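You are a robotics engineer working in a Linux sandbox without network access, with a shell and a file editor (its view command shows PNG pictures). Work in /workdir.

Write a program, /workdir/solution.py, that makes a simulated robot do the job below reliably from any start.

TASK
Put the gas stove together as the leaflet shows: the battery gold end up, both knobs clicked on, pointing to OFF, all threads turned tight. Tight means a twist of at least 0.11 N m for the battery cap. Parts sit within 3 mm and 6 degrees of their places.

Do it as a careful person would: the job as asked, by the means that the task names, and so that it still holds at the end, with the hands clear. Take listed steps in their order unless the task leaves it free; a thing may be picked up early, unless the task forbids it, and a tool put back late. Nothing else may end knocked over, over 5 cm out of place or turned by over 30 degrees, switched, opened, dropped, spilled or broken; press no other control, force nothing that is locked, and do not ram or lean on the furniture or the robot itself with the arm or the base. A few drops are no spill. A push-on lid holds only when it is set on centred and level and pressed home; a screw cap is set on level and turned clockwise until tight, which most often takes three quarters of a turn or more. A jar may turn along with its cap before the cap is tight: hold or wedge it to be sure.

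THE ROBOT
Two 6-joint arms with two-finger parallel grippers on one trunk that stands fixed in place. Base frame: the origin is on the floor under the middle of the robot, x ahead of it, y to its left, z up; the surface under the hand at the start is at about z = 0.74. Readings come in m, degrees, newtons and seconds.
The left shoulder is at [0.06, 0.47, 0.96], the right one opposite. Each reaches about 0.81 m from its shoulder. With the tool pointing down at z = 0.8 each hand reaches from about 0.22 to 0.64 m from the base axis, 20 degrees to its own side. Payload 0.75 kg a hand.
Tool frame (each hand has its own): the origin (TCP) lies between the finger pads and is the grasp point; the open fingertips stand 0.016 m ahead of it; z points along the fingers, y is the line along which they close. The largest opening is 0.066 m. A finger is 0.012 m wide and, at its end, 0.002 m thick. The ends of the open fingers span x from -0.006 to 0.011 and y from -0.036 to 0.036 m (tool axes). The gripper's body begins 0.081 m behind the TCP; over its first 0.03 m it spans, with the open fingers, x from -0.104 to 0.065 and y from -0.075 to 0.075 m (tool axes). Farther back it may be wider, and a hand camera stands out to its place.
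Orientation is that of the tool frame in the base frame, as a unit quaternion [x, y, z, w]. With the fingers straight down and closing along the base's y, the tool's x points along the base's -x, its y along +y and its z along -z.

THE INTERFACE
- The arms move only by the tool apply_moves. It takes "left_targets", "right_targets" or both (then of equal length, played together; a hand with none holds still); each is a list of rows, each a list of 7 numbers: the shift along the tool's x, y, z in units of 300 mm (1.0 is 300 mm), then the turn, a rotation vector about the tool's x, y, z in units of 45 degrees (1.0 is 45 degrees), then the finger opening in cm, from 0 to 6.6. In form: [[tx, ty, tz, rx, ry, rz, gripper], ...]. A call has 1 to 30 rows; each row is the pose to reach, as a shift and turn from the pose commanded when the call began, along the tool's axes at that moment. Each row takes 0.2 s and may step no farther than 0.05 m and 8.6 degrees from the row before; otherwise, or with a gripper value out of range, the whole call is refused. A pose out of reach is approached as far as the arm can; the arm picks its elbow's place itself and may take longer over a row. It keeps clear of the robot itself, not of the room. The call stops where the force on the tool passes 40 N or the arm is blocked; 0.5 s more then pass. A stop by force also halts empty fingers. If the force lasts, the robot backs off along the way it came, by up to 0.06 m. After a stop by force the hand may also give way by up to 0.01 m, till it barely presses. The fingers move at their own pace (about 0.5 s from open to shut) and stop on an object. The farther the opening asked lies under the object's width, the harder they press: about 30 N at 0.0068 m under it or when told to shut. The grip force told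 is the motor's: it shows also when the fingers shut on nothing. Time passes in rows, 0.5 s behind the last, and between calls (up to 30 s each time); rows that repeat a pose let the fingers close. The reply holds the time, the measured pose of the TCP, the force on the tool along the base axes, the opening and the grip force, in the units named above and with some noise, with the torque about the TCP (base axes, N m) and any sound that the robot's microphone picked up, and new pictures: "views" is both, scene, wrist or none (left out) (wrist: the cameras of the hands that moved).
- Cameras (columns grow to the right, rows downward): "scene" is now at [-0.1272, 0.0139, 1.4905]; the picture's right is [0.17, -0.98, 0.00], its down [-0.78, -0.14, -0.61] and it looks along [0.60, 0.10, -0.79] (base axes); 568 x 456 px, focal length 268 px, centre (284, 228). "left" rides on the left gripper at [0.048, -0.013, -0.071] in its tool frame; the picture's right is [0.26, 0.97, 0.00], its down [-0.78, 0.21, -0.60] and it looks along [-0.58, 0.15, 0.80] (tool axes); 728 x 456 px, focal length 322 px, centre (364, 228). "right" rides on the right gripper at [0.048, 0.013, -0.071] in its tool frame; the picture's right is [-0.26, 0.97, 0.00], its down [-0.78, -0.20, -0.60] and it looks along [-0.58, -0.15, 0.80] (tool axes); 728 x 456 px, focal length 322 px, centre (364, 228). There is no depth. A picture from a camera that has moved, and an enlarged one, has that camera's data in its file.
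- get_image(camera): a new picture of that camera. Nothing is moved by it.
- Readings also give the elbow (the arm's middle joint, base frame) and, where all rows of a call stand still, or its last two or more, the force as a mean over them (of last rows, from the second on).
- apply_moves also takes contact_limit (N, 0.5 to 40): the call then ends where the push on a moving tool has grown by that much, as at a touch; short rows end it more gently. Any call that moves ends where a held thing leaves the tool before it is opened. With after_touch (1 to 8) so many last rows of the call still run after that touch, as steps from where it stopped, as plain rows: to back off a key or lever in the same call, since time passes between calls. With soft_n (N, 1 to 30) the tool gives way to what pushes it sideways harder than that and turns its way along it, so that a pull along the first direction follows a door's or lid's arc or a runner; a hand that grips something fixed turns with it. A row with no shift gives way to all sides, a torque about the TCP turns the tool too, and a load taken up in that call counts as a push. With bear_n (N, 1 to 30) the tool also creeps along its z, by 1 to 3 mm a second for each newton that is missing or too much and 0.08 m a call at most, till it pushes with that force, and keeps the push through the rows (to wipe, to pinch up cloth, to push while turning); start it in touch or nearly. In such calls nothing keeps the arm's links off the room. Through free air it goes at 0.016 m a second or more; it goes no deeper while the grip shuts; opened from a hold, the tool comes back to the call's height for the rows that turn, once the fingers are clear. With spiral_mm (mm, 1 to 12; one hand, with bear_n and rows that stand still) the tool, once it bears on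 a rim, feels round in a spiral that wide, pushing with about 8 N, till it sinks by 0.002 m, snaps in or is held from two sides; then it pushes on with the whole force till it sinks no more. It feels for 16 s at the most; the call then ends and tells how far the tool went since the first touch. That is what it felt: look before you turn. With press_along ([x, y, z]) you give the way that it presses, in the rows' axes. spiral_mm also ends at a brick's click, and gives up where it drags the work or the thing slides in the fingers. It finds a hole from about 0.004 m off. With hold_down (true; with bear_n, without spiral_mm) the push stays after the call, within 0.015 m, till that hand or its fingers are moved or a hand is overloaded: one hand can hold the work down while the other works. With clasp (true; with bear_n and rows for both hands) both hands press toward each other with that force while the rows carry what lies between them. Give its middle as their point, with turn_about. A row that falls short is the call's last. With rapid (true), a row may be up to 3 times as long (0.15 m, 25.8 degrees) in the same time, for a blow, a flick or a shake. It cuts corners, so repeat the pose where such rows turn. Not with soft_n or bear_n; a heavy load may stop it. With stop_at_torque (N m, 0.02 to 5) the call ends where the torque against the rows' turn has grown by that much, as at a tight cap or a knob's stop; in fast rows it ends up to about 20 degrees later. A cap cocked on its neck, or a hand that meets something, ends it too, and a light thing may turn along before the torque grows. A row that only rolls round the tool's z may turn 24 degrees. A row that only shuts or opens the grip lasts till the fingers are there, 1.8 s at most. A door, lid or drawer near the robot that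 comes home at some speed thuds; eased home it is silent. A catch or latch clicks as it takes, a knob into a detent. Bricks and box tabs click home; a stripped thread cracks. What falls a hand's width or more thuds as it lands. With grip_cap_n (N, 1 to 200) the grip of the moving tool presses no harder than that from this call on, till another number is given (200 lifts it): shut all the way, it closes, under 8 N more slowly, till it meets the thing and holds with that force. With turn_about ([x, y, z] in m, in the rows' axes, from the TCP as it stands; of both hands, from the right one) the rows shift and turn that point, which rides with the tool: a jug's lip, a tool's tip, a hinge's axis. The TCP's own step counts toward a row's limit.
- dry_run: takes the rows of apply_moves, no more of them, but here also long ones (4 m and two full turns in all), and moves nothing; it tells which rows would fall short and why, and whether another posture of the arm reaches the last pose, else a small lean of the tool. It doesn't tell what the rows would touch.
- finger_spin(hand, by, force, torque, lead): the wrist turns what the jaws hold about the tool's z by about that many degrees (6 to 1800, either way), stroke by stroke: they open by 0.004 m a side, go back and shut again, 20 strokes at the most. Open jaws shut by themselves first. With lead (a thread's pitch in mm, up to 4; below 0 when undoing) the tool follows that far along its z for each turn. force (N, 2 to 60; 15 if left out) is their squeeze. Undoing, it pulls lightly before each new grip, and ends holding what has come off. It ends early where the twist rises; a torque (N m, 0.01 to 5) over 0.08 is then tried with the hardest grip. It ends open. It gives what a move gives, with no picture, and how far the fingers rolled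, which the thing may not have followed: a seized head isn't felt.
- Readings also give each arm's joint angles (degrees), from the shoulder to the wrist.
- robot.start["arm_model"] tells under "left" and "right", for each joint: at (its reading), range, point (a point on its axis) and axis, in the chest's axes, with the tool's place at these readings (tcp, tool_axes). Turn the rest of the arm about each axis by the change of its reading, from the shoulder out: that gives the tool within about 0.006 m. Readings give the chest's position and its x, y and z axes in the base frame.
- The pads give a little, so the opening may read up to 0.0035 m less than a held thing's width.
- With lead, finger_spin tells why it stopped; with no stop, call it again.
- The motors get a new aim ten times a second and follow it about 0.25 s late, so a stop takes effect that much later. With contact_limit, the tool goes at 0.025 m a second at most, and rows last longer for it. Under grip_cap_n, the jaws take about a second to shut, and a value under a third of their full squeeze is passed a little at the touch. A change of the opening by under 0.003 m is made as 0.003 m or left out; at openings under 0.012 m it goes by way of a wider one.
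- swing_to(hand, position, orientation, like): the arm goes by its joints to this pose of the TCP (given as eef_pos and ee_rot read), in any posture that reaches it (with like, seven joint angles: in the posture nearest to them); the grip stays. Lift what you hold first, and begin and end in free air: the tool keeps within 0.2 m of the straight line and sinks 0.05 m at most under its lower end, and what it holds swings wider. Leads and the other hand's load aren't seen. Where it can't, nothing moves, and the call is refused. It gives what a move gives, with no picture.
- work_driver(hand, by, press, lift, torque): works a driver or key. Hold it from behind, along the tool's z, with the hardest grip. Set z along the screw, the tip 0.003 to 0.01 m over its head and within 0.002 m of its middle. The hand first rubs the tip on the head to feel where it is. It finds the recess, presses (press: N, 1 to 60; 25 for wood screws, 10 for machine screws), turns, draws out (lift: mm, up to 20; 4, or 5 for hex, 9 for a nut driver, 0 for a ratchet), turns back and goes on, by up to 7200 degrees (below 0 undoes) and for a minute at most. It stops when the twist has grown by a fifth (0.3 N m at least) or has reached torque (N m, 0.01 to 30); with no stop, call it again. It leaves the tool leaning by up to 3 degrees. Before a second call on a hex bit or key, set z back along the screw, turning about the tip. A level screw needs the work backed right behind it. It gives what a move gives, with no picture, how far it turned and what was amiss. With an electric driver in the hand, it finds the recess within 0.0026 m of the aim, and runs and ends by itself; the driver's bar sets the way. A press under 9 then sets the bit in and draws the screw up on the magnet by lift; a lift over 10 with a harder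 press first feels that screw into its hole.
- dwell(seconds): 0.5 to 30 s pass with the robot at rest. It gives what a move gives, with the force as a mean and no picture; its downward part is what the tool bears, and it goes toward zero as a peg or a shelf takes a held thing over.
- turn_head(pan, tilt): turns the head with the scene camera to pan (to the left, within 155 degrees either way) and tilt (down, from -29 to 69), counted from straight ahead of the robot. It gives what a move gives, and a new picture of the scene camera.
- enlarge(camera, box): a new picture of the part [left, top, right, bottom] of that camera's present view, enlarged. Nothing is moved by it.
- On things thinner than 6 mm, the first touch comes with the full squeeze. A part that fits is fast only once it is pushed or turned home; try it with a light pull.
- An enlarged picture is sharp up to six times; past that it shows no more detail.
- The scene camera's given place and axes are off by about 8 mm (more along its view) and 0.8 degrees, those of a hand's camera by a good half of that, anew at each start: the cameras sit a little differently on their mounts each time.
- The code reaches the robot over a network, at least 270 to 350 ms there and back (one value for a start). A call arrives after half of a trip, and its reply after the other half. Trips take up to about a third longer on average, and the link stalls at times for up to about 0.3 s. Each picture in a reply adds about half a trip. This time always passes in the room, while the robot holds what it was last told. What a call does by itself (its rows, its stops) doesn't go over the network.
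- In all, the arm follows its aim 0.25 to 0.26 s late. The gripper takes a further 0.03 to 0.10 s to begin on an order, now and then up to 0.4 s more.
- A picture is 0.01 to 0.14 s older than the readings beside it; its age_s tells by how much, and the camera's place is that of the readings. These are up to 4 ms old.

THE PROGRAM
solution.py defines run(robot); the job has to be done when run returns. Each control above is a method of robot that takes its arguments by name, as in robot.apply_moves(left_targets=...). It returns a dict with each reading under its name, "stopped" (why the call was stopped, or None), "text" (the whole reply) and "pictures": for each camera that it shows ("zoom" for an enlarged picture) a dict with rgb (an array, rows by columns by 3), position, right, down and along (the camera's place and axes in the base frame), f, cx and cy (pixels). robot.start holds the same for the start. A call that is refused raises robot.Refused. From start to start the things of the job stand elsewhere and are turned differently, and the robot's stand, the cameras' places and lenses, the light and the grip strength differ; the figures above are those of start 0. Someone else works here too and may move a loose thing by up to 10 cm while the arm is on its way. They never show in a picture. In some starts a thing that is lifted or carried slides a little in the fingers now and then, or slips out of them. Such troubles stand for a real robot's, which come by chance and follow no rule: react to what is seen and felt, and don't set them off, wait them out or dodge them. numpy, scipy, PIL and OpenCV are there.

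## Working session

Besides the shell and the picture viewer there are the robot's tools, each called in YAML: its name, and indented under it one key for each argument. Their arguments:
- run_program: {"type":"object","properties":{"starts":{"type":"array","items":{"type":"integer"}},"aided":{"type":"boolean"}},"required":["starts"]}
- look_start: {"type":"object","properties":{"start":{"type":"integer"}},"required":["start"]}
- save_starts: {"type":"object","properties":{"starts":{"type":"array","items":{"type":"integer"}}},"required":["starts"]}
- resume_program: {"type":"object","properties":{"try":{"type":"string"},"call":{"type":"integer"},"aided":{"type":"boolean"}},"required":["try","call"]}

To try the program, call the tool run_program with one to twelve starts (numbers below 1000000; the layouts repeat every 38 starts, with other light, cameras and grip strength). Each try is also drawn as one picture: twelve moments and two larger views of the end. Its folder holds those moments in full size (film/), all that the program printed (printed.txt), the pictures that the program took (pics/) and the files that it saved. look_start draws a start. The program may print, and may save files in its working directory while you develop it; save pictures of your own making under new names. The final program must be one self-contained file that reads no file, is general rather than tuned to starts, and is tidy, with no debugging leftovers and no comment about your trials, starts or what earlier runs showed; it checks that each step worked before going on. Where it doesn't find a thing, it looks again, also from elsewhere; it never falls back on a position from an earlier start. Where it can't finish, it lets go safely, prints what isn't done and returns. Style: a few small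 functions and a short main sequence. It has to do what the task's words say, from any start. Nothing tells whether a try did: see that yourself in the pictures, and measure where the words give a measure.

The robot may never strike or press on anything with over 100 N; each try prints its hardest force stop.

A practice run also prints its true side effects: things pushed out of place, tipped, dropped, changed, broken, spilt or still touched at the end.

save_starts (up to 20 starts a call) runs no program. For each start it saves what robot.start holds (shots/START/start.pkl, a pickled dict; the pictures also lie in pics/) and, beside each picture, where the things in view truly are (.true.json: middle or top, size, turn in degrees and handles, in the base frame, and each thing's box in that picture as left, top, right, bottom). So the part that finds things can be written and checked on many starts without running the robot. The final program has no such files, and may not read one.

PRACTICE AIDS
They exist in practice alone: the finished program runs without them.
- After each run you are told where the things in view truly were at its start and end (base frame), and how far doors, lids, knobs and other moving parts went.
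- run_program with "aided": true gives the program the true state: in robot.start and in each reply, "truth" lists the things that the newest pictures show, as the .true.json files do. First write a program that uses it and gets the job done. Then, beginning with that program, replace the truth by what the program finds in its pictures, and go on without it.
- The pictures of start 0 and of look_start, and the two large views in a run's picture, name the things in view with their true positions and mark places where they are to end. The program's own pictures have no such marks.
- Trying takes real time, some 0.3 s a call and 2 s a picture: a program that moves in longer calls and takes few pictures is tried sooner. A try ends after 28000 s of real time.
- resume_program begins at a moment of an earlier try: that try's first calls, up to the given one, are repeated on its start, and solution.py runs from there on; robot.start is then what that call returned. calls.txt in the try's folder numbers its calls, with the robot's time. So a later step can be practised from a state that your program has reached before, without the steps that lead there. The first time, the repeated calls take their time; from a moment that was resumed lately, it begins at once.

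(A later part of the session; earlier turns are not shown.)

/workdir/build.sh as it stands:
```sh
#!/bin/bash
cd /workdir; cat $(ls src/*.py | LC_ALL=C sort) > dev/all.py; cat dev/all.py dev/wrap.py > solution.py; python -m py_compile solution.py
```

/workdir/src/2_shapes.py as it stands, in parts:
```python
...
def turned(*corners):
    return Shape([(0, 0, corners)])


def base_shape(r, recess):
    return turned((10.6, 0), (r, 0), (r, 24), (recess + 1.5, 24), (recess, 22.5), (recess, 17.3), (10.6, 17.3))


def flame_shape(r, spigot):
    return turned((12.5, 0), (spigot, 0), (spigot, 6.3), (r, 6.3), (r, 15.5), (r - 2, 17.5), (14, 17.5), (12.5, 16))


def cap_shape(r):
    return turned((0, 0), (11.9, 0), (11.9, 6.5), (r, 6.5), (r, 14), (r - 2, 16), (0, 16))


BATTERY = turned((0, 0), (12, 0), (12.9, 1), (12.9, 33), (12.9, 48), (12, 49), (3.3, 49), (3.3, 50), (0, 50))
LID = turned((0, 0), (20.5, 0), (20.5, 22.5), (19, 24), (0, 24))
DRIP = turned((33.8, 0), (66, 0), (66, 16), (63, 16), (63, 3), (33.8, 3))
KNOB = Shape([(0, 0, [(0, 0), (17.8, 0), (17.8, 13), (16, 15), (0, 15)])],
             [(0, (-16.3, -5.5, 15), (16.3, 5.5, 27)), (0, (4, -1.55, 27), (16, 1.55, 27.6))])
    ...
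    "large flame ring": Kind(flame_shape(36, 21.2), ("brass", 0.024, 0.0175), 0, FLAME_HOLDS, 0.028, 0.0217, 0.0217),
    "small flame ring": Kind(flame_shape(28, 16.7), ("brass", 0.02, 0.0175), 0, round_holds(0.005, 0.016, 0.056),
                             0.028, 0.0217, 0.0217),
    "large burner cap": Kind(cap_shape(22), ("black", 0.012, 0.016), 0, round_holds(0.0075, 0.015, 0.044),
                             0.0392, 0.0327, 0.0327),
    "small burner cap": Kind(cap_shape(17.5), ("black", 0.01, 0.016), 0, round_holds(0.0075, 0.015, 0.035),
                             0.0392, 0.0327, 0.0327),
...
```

```bash
cd /workdir && cat src/4_arm.py src/5_bench.py
```

```text
# ---------------------------------------------------------------- arms

FRICTION = np.array([0.21, 0.7, 0.35, 0.12, 0.03, 0.25])     # degrees by which a moving joint trails its aim


class Arm:
    """One arm, driven in true poses: its joint offsets, sag and friction are made up for."""

    def __init__(self, robot, side):
        self.robot, self.side = robot, side
        self.offsets, self.mount_error, self.trail = np.zeros((3, 6))
        self.grip, self.droop, self.sightings, self.fingertips = OPEN, np.zeros(3), [], None
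        self.held = None                # the pose of the part in the fingers, in the tool's frame
        self.take(robot.start)
        self.mount = inv(self.read) @ camera_pose(robot.start["pictures"][side])
        self.anchor()

    def take(self, reply):
        self.reply = reply
        self.read = shift(*reply[self.side + "_eef_pos"])
        self.read[:3, :3] = Rotation.from_quat(reply[self.side + "_ee_rot"]).as_matrix()
        self.joints = inverse(self.side, self.read)
        self.width = reply[self.side + "_width"]
        self.force = np.array(reply[self.side + "_wrist_force"])
        self.torque = reply[self.side + "_wrist_torque"][2]

    @property
    def pose(self):
        return forward(self.side, self.joints + self.offsets)

    def sag(self, q):
        reach = forward(self.side, q) @ [0, 0, -0.1, 1]
        return np.array([0, 2.3 * norm(reach[:2] - shoulder(self.side)[:2]), 0.6, 0, 0.1, 0])

    def anchor(self):
        """An absolute command to stay, after which the arm's aim is known again."""
        self.aim, self.wanted = forward(self.side, self.joints - self.sag(self.joints)), self.joints
        try:
            self.take(self.robot.swing_to(hand=self.side, position=self.aim[:3, 3].tolist(),
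                                          orientation=Rotation.from_matrix(self.aim[:3, :3]).as_quat().tolist()))
            self.adrift = False
        except self.robot.Refused:
            self.adrift = True

    def send(self, aims, **options):
        """Plays the aims, 30 at a time."""
        for first in range(0, len(aims), 30):
            steps = [untwist(inv(self.aim) @ aim) for aim in aims[first:first + 30]]
            rows = [[*map(float, s[:3] / 0.3), *map(float, np.degrees(s[3:]) / 45), 100 * self.grip] for s in steps]
            self.take(self.robot.apply_moves(**{self.side + "_targets": rows}, **options))
            self.aim = aims[first:first + 30][-1]
            if self.reply["stopped"]:
                note("STOPPED", self.reply["stopped"])
                self.aim, self.wanted = self.read, self.joints
                raise Trouble(self.reply["stopped"])
            if "out of reach" in self.reply["text"]:
                note("OUT OF REACH", self.reply["text"][-200:])
                self.anchor()
                raise Trouble("a pose was out of reach")

    def move(self, *goals, step=0.035, angle=7.0, rest=0, learn=0.0, **options):
        """Straight from goal to goal; the share learn of the miss at the end is made up for from then on."""
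        aims, pose = [self.aim], shift(*self.droop) @ forward(self.side, self.wanted + self.offsets)
        for goal in goals:
            for pose in between(pose, goal, step, angle):
                q = inverse(self.side, shift(*-self.droop) @ pose) - self.offsets
                self.trail, self.wanted = np.clip(self.trail + 4 * (q - self.wanted), -FRICTION, FRICTION), q
                aims += between(aims[-1], forward(self.side, q - self.sag(q) + self.trail), 0.048, 8.4)
        self.send(aims[1:] + aims[-1:] * rest, **options)
        self.droop = np.clip(self.droop + learn * (self.pose - pose)[:3, 3], -0.012, 0.012)

    def settle(self, goal, within=0.001, tries=4):
        """Goes to a goal close by and mends the miss."""
        for _ in range(tries):
            self.move(goal, step=0.008, angle=3, learn=0.6)
            if norm((self.pose - goal)[:3, 3] * [1, 1, 0.5]) < within:
                break
        note("  settle", _ + 1, (self.pose - goal)[:3, 3] * 1e3)

    def set_grip(self, width, **options):
        self.grip = max(width, 0.0)
        self.send([self.aim] * 3, **options)

    def look(self, with_fingers=False):
        picture = self.robot.get_image(camera=self.side)["pictures"][self.side]
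        view = View(picture, self.pose @ self.mount @ twist(self.mount_error))
        for side in () if with_fingers else (1, -1):
            knuckle = grid((-0.022, 0.027), side * (self.width / 2 + np.array([0, 0.038])), (-0.05, -0.037))
            for points in finger(self.width, side, (-0.0005, 0.055)), knuckle:
                view.hide(carry(self.pose, points))
        return view


def parked(side):
    return tool((0.30, 0.47 * SIDE[side], 1.13))


def sight_fingers(arm, view):
    """Measures where the camera sits from the open fingers in its picture."""
    edges = np.vstack([finger_edges(1), finger_edges(-1)])
    nominal = view.pose @ inv(arm.mount)
    fits = [fit(view, lambda eye: edges, nominal @ shift(*offset), [0.005] * 3 + [0.003] * 3, (20, 10, 5, 3, 2))
            for offset in grid((-0.005, 0, 0.005), (-0.003, 0.003), (-0.006, 0, 0.006))]
    pose, _, share = max(fits, key=lambda result: result[2])
    note("fingers", arm.side, share, untwist(inv(nominal) @ pose)[:3] * 1e3)
    if share > 0.6:
        arm.fingertips = list(carry(inv(view.pose) @ pose, (0.004, 0, 0.016)))


def sight_stove(arm, stove):
    view = arm.look()
    pose, information, holes = locate_stove(view, stove, 0.055)
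    if holes >= 3:
        about_tool = inv(pose) @ arm.pose
        play = [untwist(about_tool @ twist(v) @ inv(about_tool)) for v in np.diag([0.0005] * 3 + [0.0015] * 3)]
        whiten = inv(np.linalg.cholesky(inv(information) + np.transpose(play) @ play))
        arm.sightings.append((arm.joints, inv(view.pose) @ pose, whiten))
    return holes >= 3


def calibrate(arms, stove):
    """Joint offsets, camera mounts and the stove's place that explain what the hands' cameras saw."""
    def unpack(x):
        for k, arm in enumerate(arms):
            arm.offsets, arm.mount_error = x[12 * k:12 * k + 6], x[12 * k + 6:12 * k + 12]
        return shift(x[-3], x[-2], HOB) @ turn("z", x[-1])

    def misfit(x):
        placed, out = unpack(x), [(x - mean) / spread]
        for arm in arms:
            mount = arm.mount @ twist(arm.mount_error)
            if arm.fingertips:
                out.append((carry(mount, arm.fingertips) - (0.004, 0, 0.016)) / 0.0005)
            for q, seen, whiten in arm.sightings:
                out.append(whiten @ untwist(inv(forward(arm.side, q + arm.offsets) @ mount @ seen) @ placed))
        return np.concatenate(out)

    spread = np.r_[np.tile([1, 1, 1, 2, 2, 3] + [0.005] * 3 + [0.005] * 3, len(arms)), 0.02, 0.02, 1]
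    mean = np.r_[np.zeros(12 * len(arms)), stove[:2, 3], heading(stove)]
    start = np.r_[np.concatenate([np.r_[arm.offsets, arm.mount_error] for arm in arms]), mean[-3:]]
    return unpack(least_squares(misfit, start, x_scale=spread, loss="soft_l1", max_nfev=15).x)


# ---------------------------------------------------------------- the bench

class Part:
    def __init__(self, name, pose):
        self.name, self.kind, self.pose, self.fitted = name, KINDS[name], pose, False


def gripping(hold, tilt):
    """The tool's pose in the frame of the part that it holds."""
    half, t = (hold.high - hold.low) / 2, np.radians(tilt)
    back = max((half - 0.005 * abs(np.sin(t))) / np.cos(t), 0.001)
    return (turn("z", hold.angle) @ tool((hold.along, hold.across, hold.low + half), 0, tilt)
            @ shift(-0.0039 + 0.076 * back, 0, back - 0.016))


def viewing(grasp, part):
    """The pose from which the hand looks at a part before it takes it and after it has let go."""
    away = 0.04 + 0.5 * part.kind.shape.radius
    return shift(z=away / 2) @ grasp @ shift(z=-away / 2)


Plan = namedtuple("Plan", "cost arm hold tilt source target")


class Bench:
    """The arms, the stove and the parts, as far as they are known."""

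    def __init__(self, robot):
        self.robot, self.parts, self.failures = robot, [], []
        self.arms = [Arm(robot, side) for side in SIDE]
        for arm in self.arms:
            arm.move(parked(arm.side))
        self.scene = table_view(robot)
        seen, _, holes = locate_stove(self.scene, shift(0.5, 0, HOB), 0.4)
        if holes < 6:
            raise Trouble("the stove is not in sight")
        self.stove = shift(seen[0, 3], seen[1, 3], HOB) @ turn("z", heading(seen))
        for arm, burner in zip(self.arms, BURNERS):
            self.survey(arm, carry(self.stove, (*burner, 0)))
        self.scene.pose = self.stove @ inv(seen) @ self.scene.pose

    def survey(self, arm, burner):
        """Looks at the hob from several sides to learn how the arm and its camera are off."""
        for back, up, swing, tilt in ((0.12, 0.17, 0, 0), (0.10, 0.11, 50, 0), (0.10, 0.11, -50, 0), (0.11, 0.05, 0, 40),
                                      (0.07, 0.20, 20, -15), (0.10, 0.07, -25, 15), (0.08, 0.08, 25, 5)):
            azimuth = bearing(arm.side, burner) + swing
            arm.move(tool(burner + carry(turn("z", azimuth), (-back, 0, up)), azimuth, tilt), rest=1)
            if not arm.fingertips:
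                sight_fingers(arm, arm.look(with_fingers=True))
                self.stove = calibrate(self.arms, self.stove)
            if sight_stove(arm, self.stove):
                self.stove = calibrate(self.arms, self.stove)
        arm.move(shift(z=0.1) @ arm.pose, parked(arm.side))
        note(arm.side, len(arm.sightings), arm.offsets, arm.mount_error[:3] * 1e3, np.degrees(arm.mount_error[3:]), self.stove[:3, 3] * 1e3)

    def missing(self):
        names = [part.name for part in self.parts]
        return [name for name in KINDS if names.count(name) < sum(name == step for step, _ in STEPS)]

    def take_stock(self, view, reach):
        """Adds the missing parts that the view shows on the hob or on the table."""
        x, y = grid(np.arange(-0.26, 0.48, 0.003), np.arange(-0.645, 0.65, 0.003)).T
        hob = (abs(x) < 0.135) & (abs(y) < 0.25)
        taken = np.any([np.hypot(x - i, y - j) < 0.02 for i, j in (WELL, *BURNERS)], 0)
        spots = carry(self.stove, np.c_[x, y, np.where(hob, 0, TABLE - HOB)])
        free = ~taken & (hob | (x < 0.1) | (abs(y + 0.03) > 0.27)) & (norm(spots - view.pose[:3, 3], axis=1) < reach)
        view.hide(grid((0.16, 0.182), (-0.6, 0.6), [0.83]))
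        found = []
        for level in hob, ~hob:
            shown = spots[free & level]
            shown = shown[view.shows(shown + [0, 0, 0.02])]
            found += [(share, name, pose) for name in self.missing() for pose, share in search(view, KINDS[name], shown)]
            view.hide(carry(self.stove, grid((-0.135, 0.135), (-0.25, 0.25), (-0.06, 0))))
        for share, name, pose in sorted(found, key=lambda entry: -entry[0]):
            if share > 0.6 and name in self.missing() and all(
                    apart(pose, part.pose) > 0.7 * (KINDS[name].shape.radius + part.kind.shape.radius) for part in self.parts):
                self.parts.append(Part(name, upright(pose)))
                note("found", name, share, pose[:3, 3] * 1e3)

    def look_again(self):
        """Forgets the loose parts that the head camera no longer sees in their places, and seeks them anew."""
        for arm in self.arms:
            self.park(arm)
        self.scene = table_view(self.robot, self.scene.pose)
        for part in [part for part in self.parts if not part.fitted]:
            pose, share = match(self.scene, part.kind, part.pose, 0.006)
            if share > 0.62:
                part.pose = upright(pose)
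            else:
                self.parts.remove(part)
        self.take_stock(self.scene, 2.0)

    def find(self, name, seat):
        """The loose part of this name that lies best for the seat; the hands' cameras help to seek it."""
        for angle, arm in itertools.product((-65, -30, 10), self.arms):
            loose = [part for part in self.parts if part.name == name and not part.fitted]
            if loose and name not in self.missing():
                break
            azimuth = angle * SIDE[arm.side]
            self.travel(arm, tool(carry(shift(*shoulder(arm.side)) @ turn("z", azimuth), (0.27, 0, 0.02)), azimuth, -12))
            self.take_stock(arm.look(), 0.5)
        loose = [part for part in self.parts if part.name == name and not part.fitted]
        if not loose:
            raise Trouble("it is nowhere to be seen")
        side = np.sign(seat[1, 3] - self.stove[1, 3])
        return max(loose, key=lambda part: side * part.pose[1, 3] + (apart(part.pose, seat) < 0.03))

    def clearance(self, points, *spared):
        """The least distance (over the last but one axis) of the points from all but the things at the spared poses."""
        x, y, z = np.moveaxis(carry(inv(self.stove), points), -1, 0)
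        gaps = [z + HOB - TABLE, np.maximum(points[..., 0] - 0.18, points[..., 2] - 0.83), 0.65 - y,
                np.maximum.reduce([abs(x) - 0.135, abs(y) - 0.25, z]),
                np.maximum.reduce([0.18 + 0.3 * z - x, abs(y + 0.03) - 0.26, z - 0.2])]
        fixtures = [(WELL, 0.017, 0.012), ((0.1, -0.26), 0.02, -0.02)]
        fixtures += [(place, 0.01, 0.02) for place in BURNERS] + [(place, 0.003, 0.013) for place in STEMS]
        things = [(self.stove @ shift(*place), radius, height) for place, radius, height in fixtures]
        things += [(part.pose, part.kind.shape.radius, part.kind.shape.height) for part in self.parts]
        for pose, radius, height in things:
            if all(apart(pose, other) > 0.012 for other in spared):
                way = points - pose[:3, 3]
                gaps.append(np.maximum(np.hypot(way[..., 0], way[..., 1]) - radius, way[..., 2] - height))
        return np.minimum.reduce(gaps).min(-1)

    def stance(self, arm, part, hold, tilt, pose, sweep=0):
        """The cost of the best way to hold the part at this pose, and the pose turned accordingly."""
        period = part.kind.period
        first = 0 if period else bearing(arm.side, pose[:3, 3]) - heading(pose)
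        frames = [pose @ turn("z", first + a) for a in (range(0, 360, period) if period else range(-105, 106, 15))]
        grip = gripping(hold, tilt)
        grips = [turn("z", -sweep) @ grip, turn("z", sweep) @ grip, shift(z=0.03) @ grip, viewing(grip, part)]
        frames = [frame for frame in frames if norm((frame @ grip @ shift(z=-HAND))[:3, 3] - shoulder(arm.side)) < 0.596]
        if not frames:
            return np.inf, pose
        points = np.vstack([carry(T, hand_points(hold.opening)) for T in grips[1 - bool(sweep):2] + grips[3:]])
        room = self.clearance(carry_all(frames, points), pose, part.pose)
        costs = [(roll(arm.side, frame @ grip) / 120) ** 2 for frame in frames] + 300 * np.maximum(0.012 - room, 0)
        best = np.inf, pose
        for k in np.argsort(costs):
            if room[k] > 0.002 and costs[k] < best[0]:
                cost = costs[k] + max(strain(arm.side, frames[k] @ T) for T in grips)
                best = min(best, (cost, frames[k]), key=lambda entry: entry[0])
        return best

    def plans(self, part, source, target, sweep=0):
        """Ways to take the part from the source to the target with one hand, the best first."""
        found = []
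        for arm, hold, tilt in itertools.product(self.arms, part.kind.holds, (-30, -15, 0, 10, 20, 30, 38, 45, 52)):
            put, seat = self.stance(arm, part, hold, tilt, target, sweep)
            take, start = self.stance(arm, part, hold, tilt, source) if put < np.inf else (put, None)
            if take < np.inf:
                cost = put + take + (tilt / 28) ** 2 + hold.cost + 1.5 * self.failures.count((part.name, arm, hold, tilt))
                found.append(Plan(cost, arm, hold, tilt, start, seat))
        return sorted(found, key=lambda plan: plan.cost)

    def free_spots(self, part):
        """Places on the hob and on the table where the part can be put down on its way."""
        shape = part.kind.shape
        spots = [(x, y, 0) for x, y in grid((-0.09, -0.03), np.arange(-0.18, 0.19, 0.06))
                 if x - shape.radius > -0.132 and abs(y) + shape.radius < 0.245]
        spots += [(x, y, TABLE - HOB) for x, y in grid([-0.205], np.arange(-0.24, 0.25, 0.06)) if shape.radius < 0.04]
        spots += [(x, y, TABLE - HOB) for x, y in grid((-0.12, 0), (-0.45, -0.37, 0.37, 0.45))]
        body = circle(0, 0, 0.012, shape.radius)[:, :3]
        spots = [self.stove @ shift(*spot) for spot in spots]
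        return [spot for spot in spots if apart(spot, part.pose) > 0.04
                and self.clearance(carry(spot, np.vstack([body, body * [0.5, 0.5, 1]])), part.pose) > 0.0115]

    def route(self, part, seat):
        """The next carry of the part: to its seat or, where no hand can do that well, to a spot between."""
        sweep = 20 * (part.kind.shape is LID)
        best = (self.plans(part, part.pose, seat, sweep) or [None])[0]
        cost, direct = best.cost if best else np.inf, True
        if cost > 5:
            for spot in self.free_spots(part):
                for angle in {0: [0], 90: [0, 45], 360: [0, 90, 180, 270]}[part.kind.period]:
                    halt = spot @ turn("z", angle)
                    second = self.plans(part, halt, seat, sweep)
                    first = second and second[0].cost + 3 < cost and self.plans(part, part.pose, halt)
                    if first and first[0].cost + second[0].cost + 3 < cost:
                        best, cost, direct = first[0], first[0].cost + second[0].cost + 3, False
        if not best:
            raise Trouble("no hand can get at it")
        note("plan", part.name, best.arm.side, "direct" if direct else "relay", round(cost, 1), best.hold[:3], best.tilt, best.source[:3, 3] * 1e3, round(heading(best.source)), best.target[:3, 3] * 1e3, round(heading(best.target)))
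        return best, direct

    def park(self, arm):
        if apart(arm.pose, parked(arm.side)) > 0.03 or arm.pose[2, 3] < 1.1:
            self.glide(arm, parked(arm.side))

    def travel(self, arm, goal, part=None):
        self.park(self.arms[self.arms[0] is arm])
        self.glide(arm, goal, part)

    def glide(self, arm, goal, part=None):
        """Up, across and down to the goal, no higher than the things on the way need."""
        start, points = arm.pose, hand_points(OPEN if part is None else arm.width)
        spared = [] if part is None else [part.pose]
        if part is not None:
            points = np.vstack([points, carry(arm.held, circle(0, 0, 0, part.kind.shape.radius)[:, :3])])
        corners = [start, goal]
        for k, end in enumerate([start, goal]):
            x, y, _ = carry(inv(self.stove), end[:3, 3])
            if x > 0.08 and abs(y) > 0.25 and apart(start, goal) > 0.15:
                corners.insert(1 if k == 0 else -1, shift(0.05 - x) @ end)
        path = [start]
        for A, B in zip(corners, corners[1:]):
            swing = roll(arm.side, B) + bearing(arm.side, B[:3, 3]) - roll(arm.side, A) - bearing(arm.side, A[:3, 3])
            middle = between(A, shift(*B[:3, 3]) @ turn("z", -swing) @ shift(*-B[:3, 3]) @ B, 1, 360)[0]
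            steps = between(A, middle, min(0.025, max(apart(A, B), 0.001) * 10 / max(abs(swing), 1)), 7)
            path += [shift(*T[:3, 3]) @ turn("z", swing * (k + 1) / len(steps)) @ shift(*-T[:3, 3]) @ T
                     for k, T in enumerate(steps)]
        lowest = min(start[2, 3], goal[2, 3]) if part is None else max(start[2, 3] + 0.02, goal[2, 3])
        for height in np.arange(min(lowest, 1.0), 1.01, 0.01):
            raised = [eased(arm.side, shift(z=max(height - T[2, 3], 0)) @ T) for T in path]
            cloud = carry_all(raised, points)
            if self.clearance(cloud, *spared).min() > min(0.018, self.clearance(cloud + [0, 0, 0.1], *spared).min() - 0.002):
                break
        arm.move(*raised, goal)
        if arm.adrift:
            arm.anchor()
```

```bash
cd /workdir && cat src/6_handling.py dev/wrap.py
```

```text
# ---------------------------------------------------------------- handling

def holding(arm, hold):
    return max(hold.width - 0.0055, 0.0005) < arm.width < hold.width + 0.003


def pick(bench, part, plan):
    """Looks at the part from close by and takes it."""
    arm, hold, kind, grip = plan.arm, plan.hold, part.kind, gripping(plan.hold, plan.tilt)
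    arm.grip = OPEN
    bench.travel(arm, viewing(plan.source @ grip, part))
    view = arm.look()
    seen, share = match(view, kind, plan.source, 0.012, 0.003)
    note("  inspect", part.name, share, (seen - plan.source)[:3, 3] * 1e3, "turn", wrap(heading(seen) - heading(plan.source)))
    show(view, kind.shape, seen)
    if share < 0.5 or abs(wrap(heading(seen) - heading(plan.source))) > 15:
        raise Trouble("it is no longer as it was seen")
    seen, above = upright(seen), kind.shape.height - hold.low
    arm.grip = hold.opening
    arm.move(shift(z=above + 0.012) @ seen @ grip, step=0.015)
    arm.settle(shift(z=above + 0.004) @ seen @ grip, 0.0013)
    arm.settle(shift(z=0.004) @ seen @ grip, 0.0015, 1)
    arm.settle(seen @ grip, 0.0013, 2)
    arm.set_grip(hold.width - 0.009, grip_cap_n=200)
    note("  gripped", arm.width, (arm.pose - seen @ grip)[:3, 3] * 1e3)
    if not holding(arm, hold):
        raise Trouble("the fingers did not close on it")
    held, middle = inv(arm.pose) @ seen, turn("z", hold.angle) @ shift(hold.along, hold.across)
    arm.held = shift(y=(inv(grip) @ middle - held @ middle)[1, 3]) @ held


def sight_held(arm, view, shape):
    """Corrects the part's pose in the fingers by the picture."""
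    expected, span = arm.pose @ arm.held, np.arange(-0.009, 0.0091, 0.0015)
    slack = [0.002, 0.002, 0.002, 0.04, 0.04, 0.03 * (shape in (KNOB, SUPPORT))]
    pose, share = refine(view, shape, [expected], np.zeros((1, 3)), slack)
    if share < 0.8:
        poses = [arm.pose @ turn("y", angle) @ arm.held for angle in range(-15, 16, 5)]
        other, better = refine(view, shape, poses, grid(span, [0], span) @ arm.pose[:3, :3].T, slack)
        pose, share = (other, better) if better > share + 0.08 else (pose, share)
    note("  held", share, (inv(expected) @ pose)[:3, 3] * 1e3, np.degrees(untwist(inv(expected) @ pose)[3:]))
    show(view, shape, pose)
    if share > 0.4:
        arm.held = inv(arm.pose) @ pose


def sight_seat(bench, view, seat):
    """The seat's pose as this view has it, from the holes and rims of the hob."""
    edges, local = STOVE_EDGES.copy(), inv(seat) @ bench.stove
    edges[:, :3], edges[:, 3:6] = carry(local, edges[:, :3]), edges[:, 3:6] @ local[:3, :3].T
    return fit(view, lambda eye: edges, seat, [0.0007, 0.0007, 0.0004, 0.001, 0.001, 0.002], (6, 4, 2, 2))[0]


def present(bench, part, arm, target, depth):
    """Brings the held part over the target; gives the tool's pose at which it will be there."""
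    bench.travel(arm, shift(z=depth + 0.012) @ target @ inv(arm.held), part)
    view = arm.look()
    sight_held(arm, view, part.kind.shape)
    if part.kind.shape is not SUPPORT:
        view.hide(carry(arm.pose @ arm.held, part.kind.shape.edges[:, :3]))
    note("  seat", (sight_seat(bench, view, target) - target)[:3, 3] * 1e3)
    return sight_seat(bench, view, target) @ inv(arm.held)


def feel_in(arm, goal, enough):
    """Lowers the part to the goal, circling while it stands on a rim; tells whether it got there."""
    arm.move(shift(z=-0.002) @ goal, step=0.002)
    note("  down", (arm.pose - goal)[:3, 3] * 1e3, arm.force)
    for radius in (0.002, 0.003, 0.0045, 0.006):
        height = arm.pose[2, 3] - goal[2, 3]
        if height > enough:
            arm.move(*[shift(*point) @ goal for point in circle(0, 0, max(height - 0.004, -0.002), radius, 10)[:, :3]])
            arm.move(shift(z=-0.002) @ goal, step=0.002)
            note("  wiggle", radius, (arm.pose - goal)[:3, 3] * 1e3, arm.force)
    return arm.pose[2, 3] - goal[2, 3] < enough


def insert(bench, part, plan):
    """Puts the held part into its seat; gives the tool's pose there."""
    arm, kind = plan.arm, part.kind
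    depth = kind.entry - kind.rest
    for _ in range(3):
        goal = present(bench, part, arm, shift(z=kind.rest - kind.seat) @ plan.target, depth)
        arm.settle(shift(z=depth + 0.006) @ goal, 0.0012, 2)
        arm.settle(shift(z=depth + 0.003) @ goal, 0.0008, 3)
        levels = [depth - 0.008, 0] if depth > 0.0105 else [0]
        if all(feel_in(arm, shift(z=level) @ goal, min(depth / 2, 0.004)) for level in levels) or kind.shape in (DRIP, SUPPORT):
            return goal
    raise Trouble("it does not go in")


def put_down(bench, part, plan, spot):
    goal = present(bench, part, plan.arm, spot, 0.004)
    plan.arm.settle(shift(z=0.006) @ goal, 0.0015, 2)
    plan.arm.move(shift(z=-0.002) @ goal, step=0.002)
    note("  put", (plan.arm.pose - goal)[:3, 3] * 1e3, plan.arm.force)
    part.pose = spot
    let_go(part, plan)


def let_go(part, plan):
    arm = plan.arm
    arm.move(arm.pose)
    arm.held = None
    arm.set_grip(plan.hold.opening)
    grasp = arm.pose
    arm.move(shift(z=part.kind.shape.height - plan.hold.low + 0.005) @ grasp, step=0.008)
    arm.grip = OPEN
    arm.move(viewing(grasp, part))


def click_on(arm, goal):
    """Presses the knob on, harder and harder, until it is heard to snap."""
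    for depth in np.arange(0.005, 0.027, 0.003):
        arm.move(shift(z=-depth) @ goal, step=0.003)
        note("  press", (arm.pose - goal)[:3, 3] * 1e3, arm.force, heard(arm.reply))
        if "snap" in arm.reply["text"] or "click" in arm.reply["text"]:
            return True
        if arm.force[2] > 31:
            break
    return False


def tighten(plan, seat):
    """Screws the battery cap down stroke by stroke, until the twist has risen well over what tight needs."""
    arm, grip = plan.arm, inv(plan.arm.held)
    middle, centre = bearing(arm.side, seat[:3, 3]), shift(*seat[:3, 3])
    half = max(a for a in range(15, 61, 5)
               if a == 15 or all(strain(arm.side, centre @ turn("z", middle + b) @ grip) < np.inf for b in (a, -a)))
    start, turned_by, twists = middle + wrap(heading(plan.target) - middle), 0, []
    force = 10
    arm.set_grip(0, grip_cap_n=force)
    while turned_by < 1500:
        level = shift(z=max(0.004 - 0.002 * turned_by / 360, 0))
        stroke = np.arange(start, middle - half, -4.0)[1:]
        for angles in np.array_split(stroke, 1 + len(stroke) // 10) if len(stroke) else []:
            arm.move(*[shift(z=-0.002) @ level @ centre @ turn("z", angle) @ grip for angle in angles])
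            turned_by += 4 * len(angles)
            twists.append(arm.torque)
            at = arm.pose @ inv(grip)
            note("  stroke", turned_by, force, round(heading(at) - angles[-1], 2), (at - seat)[:3, 3] * 1e3, arm.force, arm.torque, arm.width, heard(arm.reply))
        if turned_by > 850:
            force += 5
            if force > 36:
                return True
        arm.move(arm.pose)
        arm.set_grip(plan.hold.opening)
        start, grip = middle + half, gripping(plan.hold, plan.tilt)
        arm.move(*[level @ centre @ turn("z", angle) @ grip for angle in np.linspace(middle - half, start, 9)])
        arm.settle(level @ centre @ turn("z", start) @ grip, 0.0015, 2)
        arm.set_grip(0, grip_cap_n=force)
    return False


def sits(bench, view, part, seat):
    """Whether the view shows the part in its seat; the part's pose is noted."""
    kind, seen = part.kind, sight_seat(bench, view, seat)
    loose = (0.003, 0.05) if kind.shape is SUPPORT else ()
    pose, share = match(view, kind, seen, 0.009, *loose, floor=kind.entry - kind.seat)
    note("  sits", part.name, share, (pose - seen)[:3, 3] * 1e3, "lean", lean(pose), "turn", wrap(heading(pose) - heading(seen)), (seen - seat)[:3, 3] * 1e3)
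    show(view, kind.shape, pose, kind.entry - kind.seat)
    part.pose = upright(seat @ inv(seen) @ pose)
    return (share > 0.45 and norm((pose - seen)[:3, 3]) < 0.0028 and lean(pose) < 3
            and abs(wrap(heading(pose) - heading(seen))) < 4.5)


def advance(bench, part, seat):
    """Carries the part once: into its seat, or to a spot from which it can be got there."""
    plan, direct = bench.route(part, seat)
    arm, shape = plan.arm, part.kind.shape
    bench.failures.append((part.name, arm, plan.hold, plan.tilt))
    pick(bench, part, plan)
    try:
        goal = insert(bench, part, plan) if direct else put_down(bench, part, plan, plan.target)
    except Trouble:
        if arm.held is not None and holding(arm, plan.hold):
            put_down(bench, part, plan, plan.source)
        raise
    if direct:
        part.pose = plan.target
        fast = tighten(plan, shift(z=-0.004) @ goal @ arm.held) if shape is LID else shape is not KNOB or click_on(arm, goal)
        let_go(part, plan)
        part.fitted = sits(bench, arm.look(), part, plan.target) and fast
        head_check(bench, arm, part, plan.target)
        if not part.fitted:
            raise Trouble("it does not sit right")
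    bench.failures.pop()


def retreat(arm):
    """Opens the fingers and lifts the hand clear."""
    for _ in range(3):
        try:
            arm.held = None
            arm.set_grip(min(arm.width + 0.014, OPEN))
            return arm.move(shift(z=np.clip(0.93 - arm.pose[2, 3], 0, 0.05)) @ arm.pose, step=0.01)
        except Trouble:
            continue


def fit_part(bench, name, place):
    """Does one step of the leaflet, with new looks and new tries after a mishap."""
    kind, trouble = KINDS[name], None
    seat = bench.stove @ shift(*place, kind.seat) @ turn("z", 45 * (kind.shape is SUPPORT))
    for _ in range(7):
        try:
            if trouble:
                trouble = None
                bench.look_again()
            part = bench.find(name, seat)
            advance(bench, part, seat)
            if part.fitted:
                return True
        except Trouble as problem:
            trouble = problem
            print(f"{name}: {problem}")
            note("TROUBLE", name, problem)
            for arm in bench.arms:
                retreat(arm)
    return False


def run(robot):
    bench = Bench(robot)
    bench.take_stock(bench.scene, 2.0)
    for name, place in STEPS:
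        if not fit_part(bench, name, place):
            print("not done:", name)
    for arm in bench.arms:
        bench.park(arm)


# ---- development wrapper
import pickle as _pickle, traceback as _tb, time as _time, zlib as _zlib
_LOG = []
_NOTES = open('notes.txt', 'w')
class _Rec:
    def __init__(s, r): s._r = r; s.start = r.start; s.Refused = r.Refused; s._add('start', {}, r.start)
    def _add(s, name, kw, rep):
        d = {k: v for k, v in rep.items() if k != 'pictures'}
        d['pictures'] = {k: {**{a: b for a, b in p.items() if a != 'rgb'}, 'crc': _zlib.crc32(np.ascontiguousarray(p['rgb']).tobytes())} for k, p in (rep.get('pictures') or {}).items()}
        _LOG.append((name, kw, d))
    def __getattr__(s, name):
        def call(**kw):
            rep = getattr(s._r, name)(**kw); s._add(name, kw, rep); return rep
        return call
def note(*a):
    np.set_printoptions(suppress=True, linewidth=200, precision=2)
    print('[%d]' % (len(_LOG) - 1), *[round(float(x), 4 if abs(x) < .1 else 2) if isinstance(x, float) else x for x in a], file=_NOTES, flush=True)
_run = run
def run(robot):
    try: _run(_Rec(robot))
    except Exception: print(_tb.format_exc())
    finally: _pickle.dump(_LOG, open('log.pkl', 'wb'))
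_SHOWN = []
def show(view, shape, T, floor=-1.0):
    _SHOWN.append((len(_LOG) - 1, view.pixel(carry(T, shape.outline(carry(inv(T), view.pose[:3, 3]), floor)[:, :3])).astype('f4')))
    _pickle.dump(_SHOWN, open('shown.pkl', 'wb'))

def heard(reply):
    return [l for l in reply['text'].split('\n') if 'heard' in l]
def head_check(bench, arm, part, seat):
    bench.park(arm)
    base = bench.robot.start['pictures']['scene']
    u, v = bench.scene.pixel(seat[:3, 3]) / 3
    pic = bench.robot.enlarge(camera='scene', box=[u - 47, v - 38, u + 47, v + 38])['pictures']['zoom']
    keep = part.pose
    sits(bench, View(pic, bench.scene.pose), part, seat)
    part.pose = keep
    tr = [t for t in _LOG[-1][2].get('truth', []) if t['name'].split()[-1] == part.name.split()[-1] and t['name'].split()[0] in (part.name.split()[0], 'igniter', 'stove')]
    c = [t for t in bench.robot.start.get('truth', []) if t['name'] == 'gas stove']
    if tr and c:
        place = np.array([c[0]['centre'][0], c[0]['centre'][1] + .011, HOB]) + (inv(bench.stove) @ seat)[:3, 3] + [0, 0, part.kind.shape.height / 2]
        t = min(tr, key=lambda t: norm(t['centre'] - place))
        note('  TRUE', (t['centre'] - place) * 1e3, t['tilt'], t['yaw'])
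```

```bash
cd /workdir && for f in dev/cs.py dev/ev1.py dev/harvest.py dev/sits.py dev/det1.py dev/see.py; do echo "== $f"; cat $f; done; ls dev runs | head -80
```

```text
== dev/cs.py
exec(open('/workdir/dev/det0.py').read())
def show(*a): pass
def cases(kind=None,name=None,pat='*'):
    return [c for f in sorted(glob.glob('/workdir/dev/cases_%s.pkl'%pat)) for c in pickle.load(open(f,'rb')) if kind in (None,c['kind']) and (name is None or name in c['name'])]
def cview(c):
    v=View(dict(rgb=np.ascontiguousarray(cv2.imread(c['file'])[...,::-1]),f=c['f'],cx=c['centre'][0],cy=c['centre'][1]),c['pose']); v.clear=cv2.imdecode(c['clear'],0); return v
def crop(v,shape,T,size=400,floor=-1,dots=True,label='',mx=9):
    E=shape.outline(carry(inv(T),v.pose[:3,3]),floor); p=v.pixel(carry(T,E[:,:3])); q=np.clip(p,0,v.rgb.shape[1::-1]); c=(q.min(0)+q.max(0))/2; z=min(size/(np.ptp(q,axis=0).max()*1.12),mx)
    im=cv2.warpAffine((255*(v.rgb/255.)**.7).astype('u1'),np.array([[z,0,size/2-z*(c[0]-.5)],[0,z,size/2-z*(c[1]-.5)]]),(size,size),flags=cv2.INTER_CUBIC)
    if dots:
        for u,w in (p-c)*z+size/2: cv2.circle(im,(int(round(u)),int(round(w))),1,(0,255,0),-1)
    cv2.putText(im,label,(5,20),0,.6,(255,255,0),2); return im
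== dev/ev1.py
exec(open('/workdir/dev/cs.py').read())
C=cases('inspect',None,sys.argv[1]); R={}
for c in C:
    v=cview(c); k=KINDS[c['name']]; t0=time.time()
    T,s=match(v,k,c['T'],.012,.0045)
    R.setdefault(c['name'],[]).append((c['run'][-3:],c['call'],s,(T-c['T'])[:3,3]*1e3,time.time()-t0))
for n,r in R.items():
    print('%16s'%n,'%.1fs'%np.mean([x[4] for x in r]),' '.join('%d/%.0f'%(100*x[2],x[3][2])+('@%s:%d'%x[:2] if x[2]<.68 or abs(x[3][2])>3.5 else '') for x in r))
== dev/harvest.py
# replays a run with its own code and stores the inputs of each close look
import sys
exec(open('/workdir/dev/rp.py').read())
d=sorted(glob.glob('/workdir/runs/'+sys.argv[1]))[-1]; L=loadrun(d)
G={}; src=open(d+'/solution.py').read(); os.chdir('/tmp'); exec(src,G)
R=Replay(L); cases=[]
G['note']=lambda *a:None; G['show']=lambda *a:None; G['_LOG'].append((0,0,{})); G['print']=lambda *a:None
def pack(kind,name,view,T,**kw):
    p=list(L[R.i][2]['pictures'].values())[0]
    cases.append(dict(kind=kind,name=name,run=d[-8:],call=R.i,file=p['file'],pose=view.pose.copy(),f=view.f,centre=view.centre,clear=cv2.imencode('.png',view.clear)[1],T=T.copy(),truth=L[R.i][2].get('truth'),**kw))
m0,h0,s0=G['match'],G['sight_held'],G['sits']
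nm=lambda f:[n for n,k in G['KINDS'].items() if f(k)][0]
def match(view,kind,T,radius,*a,**k):
    if radius==.012: pack('inspect',nm(lambda x:x is kind),view,T)
    return m0(view,kind,T,radius,*a,**k)
def held(arm,view,shape):
    pack('held',nm(lambda x:x.shape is shape),view,arm.pose@arm.held,tool=arm.pose); return h0(arm,view,shape)
def sits(bench,view,part,seat):
    if view.f>1000: pack('sits',part.name,view,seat,stove=bench.stove)
    return s0(bench,view,part,seat)
G.update(match=match,sight_held=held,sits=sits)
try: G['_run'](R)
except (Replay.End,AssertionError) as e: print('ended',R.i,len(L),repr(e))
pickle.dump(cases,open('/workdir/dev/cases_%s.pkl'%d.split('/')[-1],'wb')); print(len(cases))
== dev/sits.py
import sys,re,glob
for d in sorted(glob.glob('/workdir/runs/'+sys.argv[1])):
    print(d[-8:]); o=''
    for l in open(d+'/notes.txt'):
        l=re.sub(r'\s+',' ',l.strip()); l=re.sub(r'(\.\d)\d+(?=[ \]])',lambda m:m.group(1),l) if 0 else l
        m=re.match(r'\[(\d+)\] sits (.*?) (\d\.\d+|0|1) \[(.*?)\] lean (\S+) turn (\S+)',l)
        if m:
            v=[float(x) for x in m.group(4).split()]
            o+=('%s %s'%(m.group(1),''.join(w[0] for w in m.group(2).split())) if not o else '')+' | %d %.1f %.1f %.1f'%(100*float(m.group(3)),*v)+(' l%.0f t%.0f'%(float(m.group(5)),float(m.group(6))) if m.group(2) in('knob','pan support') else '')
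            if o.count('|')==2: print(o,end=''); o=''; print()
        elif 'TRUE' in l: 
            v=[float(x) for x in re.search(r'\[([^\]]*)\] \S+ \S+$',l).group(1).split()]
            if max(map(abs,v))>1.7: print('      ^TRUE',*['%.0f'%x for x in v],l.split()[-2])
== dev/det1.py
exec(open('/workdir/dev/det0.py').read())
for d in sorted(glob.glob('/workdir/runs/010*'))[int(sys.argv[1])::2]:
    v,stove,parts,h=loadview(d); t0=time.time()
    v.hide(grid((0,.182),(-.6,.6),[.83])); v.hide(carry(stove,grid((-.135,.135),(-.25,.25),(-.06,0))))
    sp=grid(np.arange(-.26,.48,.003),np.arange(-.64,.64,.003),[TABLE-HOB])
    sp=sp[((abs(sp[:,0])>.14)|(abs(sp[:,1])>.255))&((sp[:,0]<.1)|(abs(sp[:,1]+.03)>.27))]; sp=carry(stove,sp)
    o=[];worst=[]
    for n,k in KINDS.items():
        f=search(v,k,sp); tr=[T for m,T in parts if m==n]
        good=[max([(s,T) for T,s in f if apart(T,U)<.008],key=lambda x:x[0],default=(0,U)) for U in tr]
        bad=max([s for T,s in f if min(apart(T,U) for U in tr)>.008],default=0)
        o.append('%s %s/%d'%(''.join(w[0] for w in n.split()),','.join('%d'%(100*s) for s,T in good),100*bad))
        worst+=[(apart(T,U)*1e3,abs(wrap(heading(T)-heading(U),k.period)) if k.period else 0) for (s,T),U in zip(good,tr)]
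    print(d[-2:],' | '.join(o),np.max(worst,0).round(0),round(time.time()-t0),flush=True)
== dev/see.py
import sys
exec(open('/workdir/dev/util.py').read())
ims=[]
for arg in sys.argv[1:]:
    if not arg.isdigit():
        d=sorted(glob.glob('/workdir/runs/'+arg))[-1]; L=loadrun(d); S=pickle.load(open(d+'/shown.pkl','rb')); continue
    i=int(arg)
    im=getpic(L,i)['rgb']; im=(255*(im/255.)**.7).astype(np.uint8); P=[p for k,p in S if k==i]
    if P and not os.environ.get('FULL'):
        p=np.vstack(P); c=(p.min(0)+p.max(0))/2; z=380/max(np.ptp(p,axis=0).max()*1.15,110); z=max(z,.6)
        im=cv2.warpAffine(im,np.array([[z,0,200-z*(c[0]-.5)],[0,z,200-z*(c[1]-.5)]]),(400,400),flags=cv2.INTER_CUBIC); P=[(p-c)*z+200.5]
    elif not os.environ.get('FULL'): im=cv2.resize(im,None,fx=400/im.shape[1],fy=400/im.shape[1],interpolation=cv2.INTER_AREA)
    for p in P:
        for u,v in p:
            if 0<=u<im.shape[1] and 0<=v<im.shape[0]: im[int(v-.5):int(v-.5)+2,int(u-.5):int(u-.5)+2]=(0,255,0)
    cv2.putText(im,str(i),(5,20),0,.7,(255,255,0),2); ims.append(im)
mosaic(ims,min(len(ims),2 if os.environ.get('FULL') else 4))
dev:
a1.pkl
a1.py
a2.pkl
a2.py
a3.py
a4.py
a5.py
a6.pkl
a6.py
a7.py
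a8.py
all.py
base.py
cases_011_start77.pkl
cases_011_start78.pkl
cases_011_start82.pkl
collect.py
core.py
cs.py
det0.py
det1.py
e1.py
e2.py
e3.py
e4.py
e5.py
eng.py
ev1.py
harvest.py
plantest.py
rp.py
see.py
shape.py
shapefit.py
sits.py
util.py
v.py
wrap.py

runs:
003_start0
004_start1
004_start2
004_start45
004_start58
004_start6
005_start10
005_start16
006_start4
007_start10
008_start29
009_start29
010_start38
010_start39
010_start40
010_start41
010_start42
010_start43
010_start44
010_start46
010_start47
010_start48
010_start49
010_start50
011_start77
011_start78
011_start82
011_start84
```

```bash
cd /workdir && export OMP_NUM_THREADS=1 && cp -r src src_bak1 && python - <<'E'
import re
p='src/2_shapes.py'; s=open(p).read()
s=s.replace("DRIP = turned((33.8, 0), (66, 0), (66, 16), (63, 16), (63, 3), (33.8, 3))","DRIP = turned((34.2, 0.3), (66, 0.7), (66, 15.6), (63.2, 15.6), (63, 3), (34.2, 2.5))")
s=s.replace("(recess + 1.5, 24), (recess, 22.5), (recess, 17.3), (10.6, 17.3))","(recess + 1.5, 24), (recess, 22.3), (recess, 17.2), (10.6, 17))")
s=s.replace("(r, 15.5), (r - 2, 17.5)","(r, 15.2), (r - 2, 17.5)")
s=s.replace("(r, 14), (r - 2, 16)","(r, 13.7), (r - 2, 16)")
s=s.replace("flame_shape(28, 16.7)","flame_shape(27.8, 16.7)").replace("cap_shape(17.5)","cap_shape(17.2)").replace("cap_shape(22)","cap_shape(21.9)")
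s=s.replace("(20.5, 0), (20.5, 22.5)","(20.4, 0), (20.4, 22.3)")
s=s.replace("(17.8, 0), (17.8, 13), (16, 15), (0, 15)","(18, 0), (18, 13), (16.3, 15.3), (0, 15.3)")
open(p,'w').write(s)
E
./build.sh; cat dev/det0.py; python dev/ev1.py '011*'
```

```text
import glob,pickle,time,sys
exec(open('/workdir/dev/util.py').read())
exec(open('/workdir/dev/all.py').read())
NAMES = {"igniter battery": "battery", "stove knob": "knob", "large burner base": "large base", "small burner base": "small base"}
def note(*a): pass
def loadview(d):
    j=pickle.load(open(d+'/joined.pkl','rb')); im=cv2.imread(d+'/joined.png')[...,::-1]
    v=View(dict(rgb=np.ascontiguousarray(im),f=j['f'],cx=j['centre'][0],cy=j['centre'][1]),j['pose'])
    seen,_,holes=locate_stove(v,shift(.5,0,HOB),.4)
    c=[t for t in j['truth'] if t['name']=='gas stove'][0]['centre']; stove=shift(c[0],c[1]+.011,HOB)
    v.pose=stove@inv(seen)@v.pose
    parts={}
    for t in j['truth']:
        n=NAMES.get(t['name'],t['name'])
        if n in KINDS: parts[(n,round(t['centre'][0],2),round(t['centre'][1],2))]=(n,shift(*t['centre'][:2],TABLE)@turn('z',t['yaw']+(45 if n=='pan support' else 90)))
    return v,stove,list(parts.values()),holes
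         battery 0.1s 95/-1 91/-1 90/-0
     battery cap 0.1s 90/-1 87/-2 97/-0 70/-0 73/1 88/1 92/0 75/1 73/0
       drip ring 0.1s 74/-6@t77:236 77/-0 80/-0 89/-0 85/0 70/0 77/0 67/-2@t82:583 80/-1 88/-1
      large base 0.1s 79/0 83/1 84/-1 75/-2 76/0 64/2@t82:687
      small base 0.1s 70/-1 76/-1 84/1 68/1 67/-1@t82:711 74/1
large flame ring 0.1s 85/-0 88/0 94/-1 93/1 82/1 81/0
small flame ring 0.1s 85/1 90/0 86/1 89/0 76/-1 89/1
large burner cap 0.1s 81/-0 84/-0 77/-2 97/-1 93/-0
small burner cap 0.1s 70/-2 94/0 92/1 88/-2 86/0
     pan support 0.7s 80/1 75/1 79/1 75/-0 84/-0 85/3 71/1 72/1 71/0 79/1 76/0 69/-1 82/0
            knob 0.2s 88/-1 84/-0 86/-1 85/-2 82/-1 92/-0 84/1 80/-1 87/1 84/1 83/1 78/-0 80/-0 70/-1 92/0 92/-0
```

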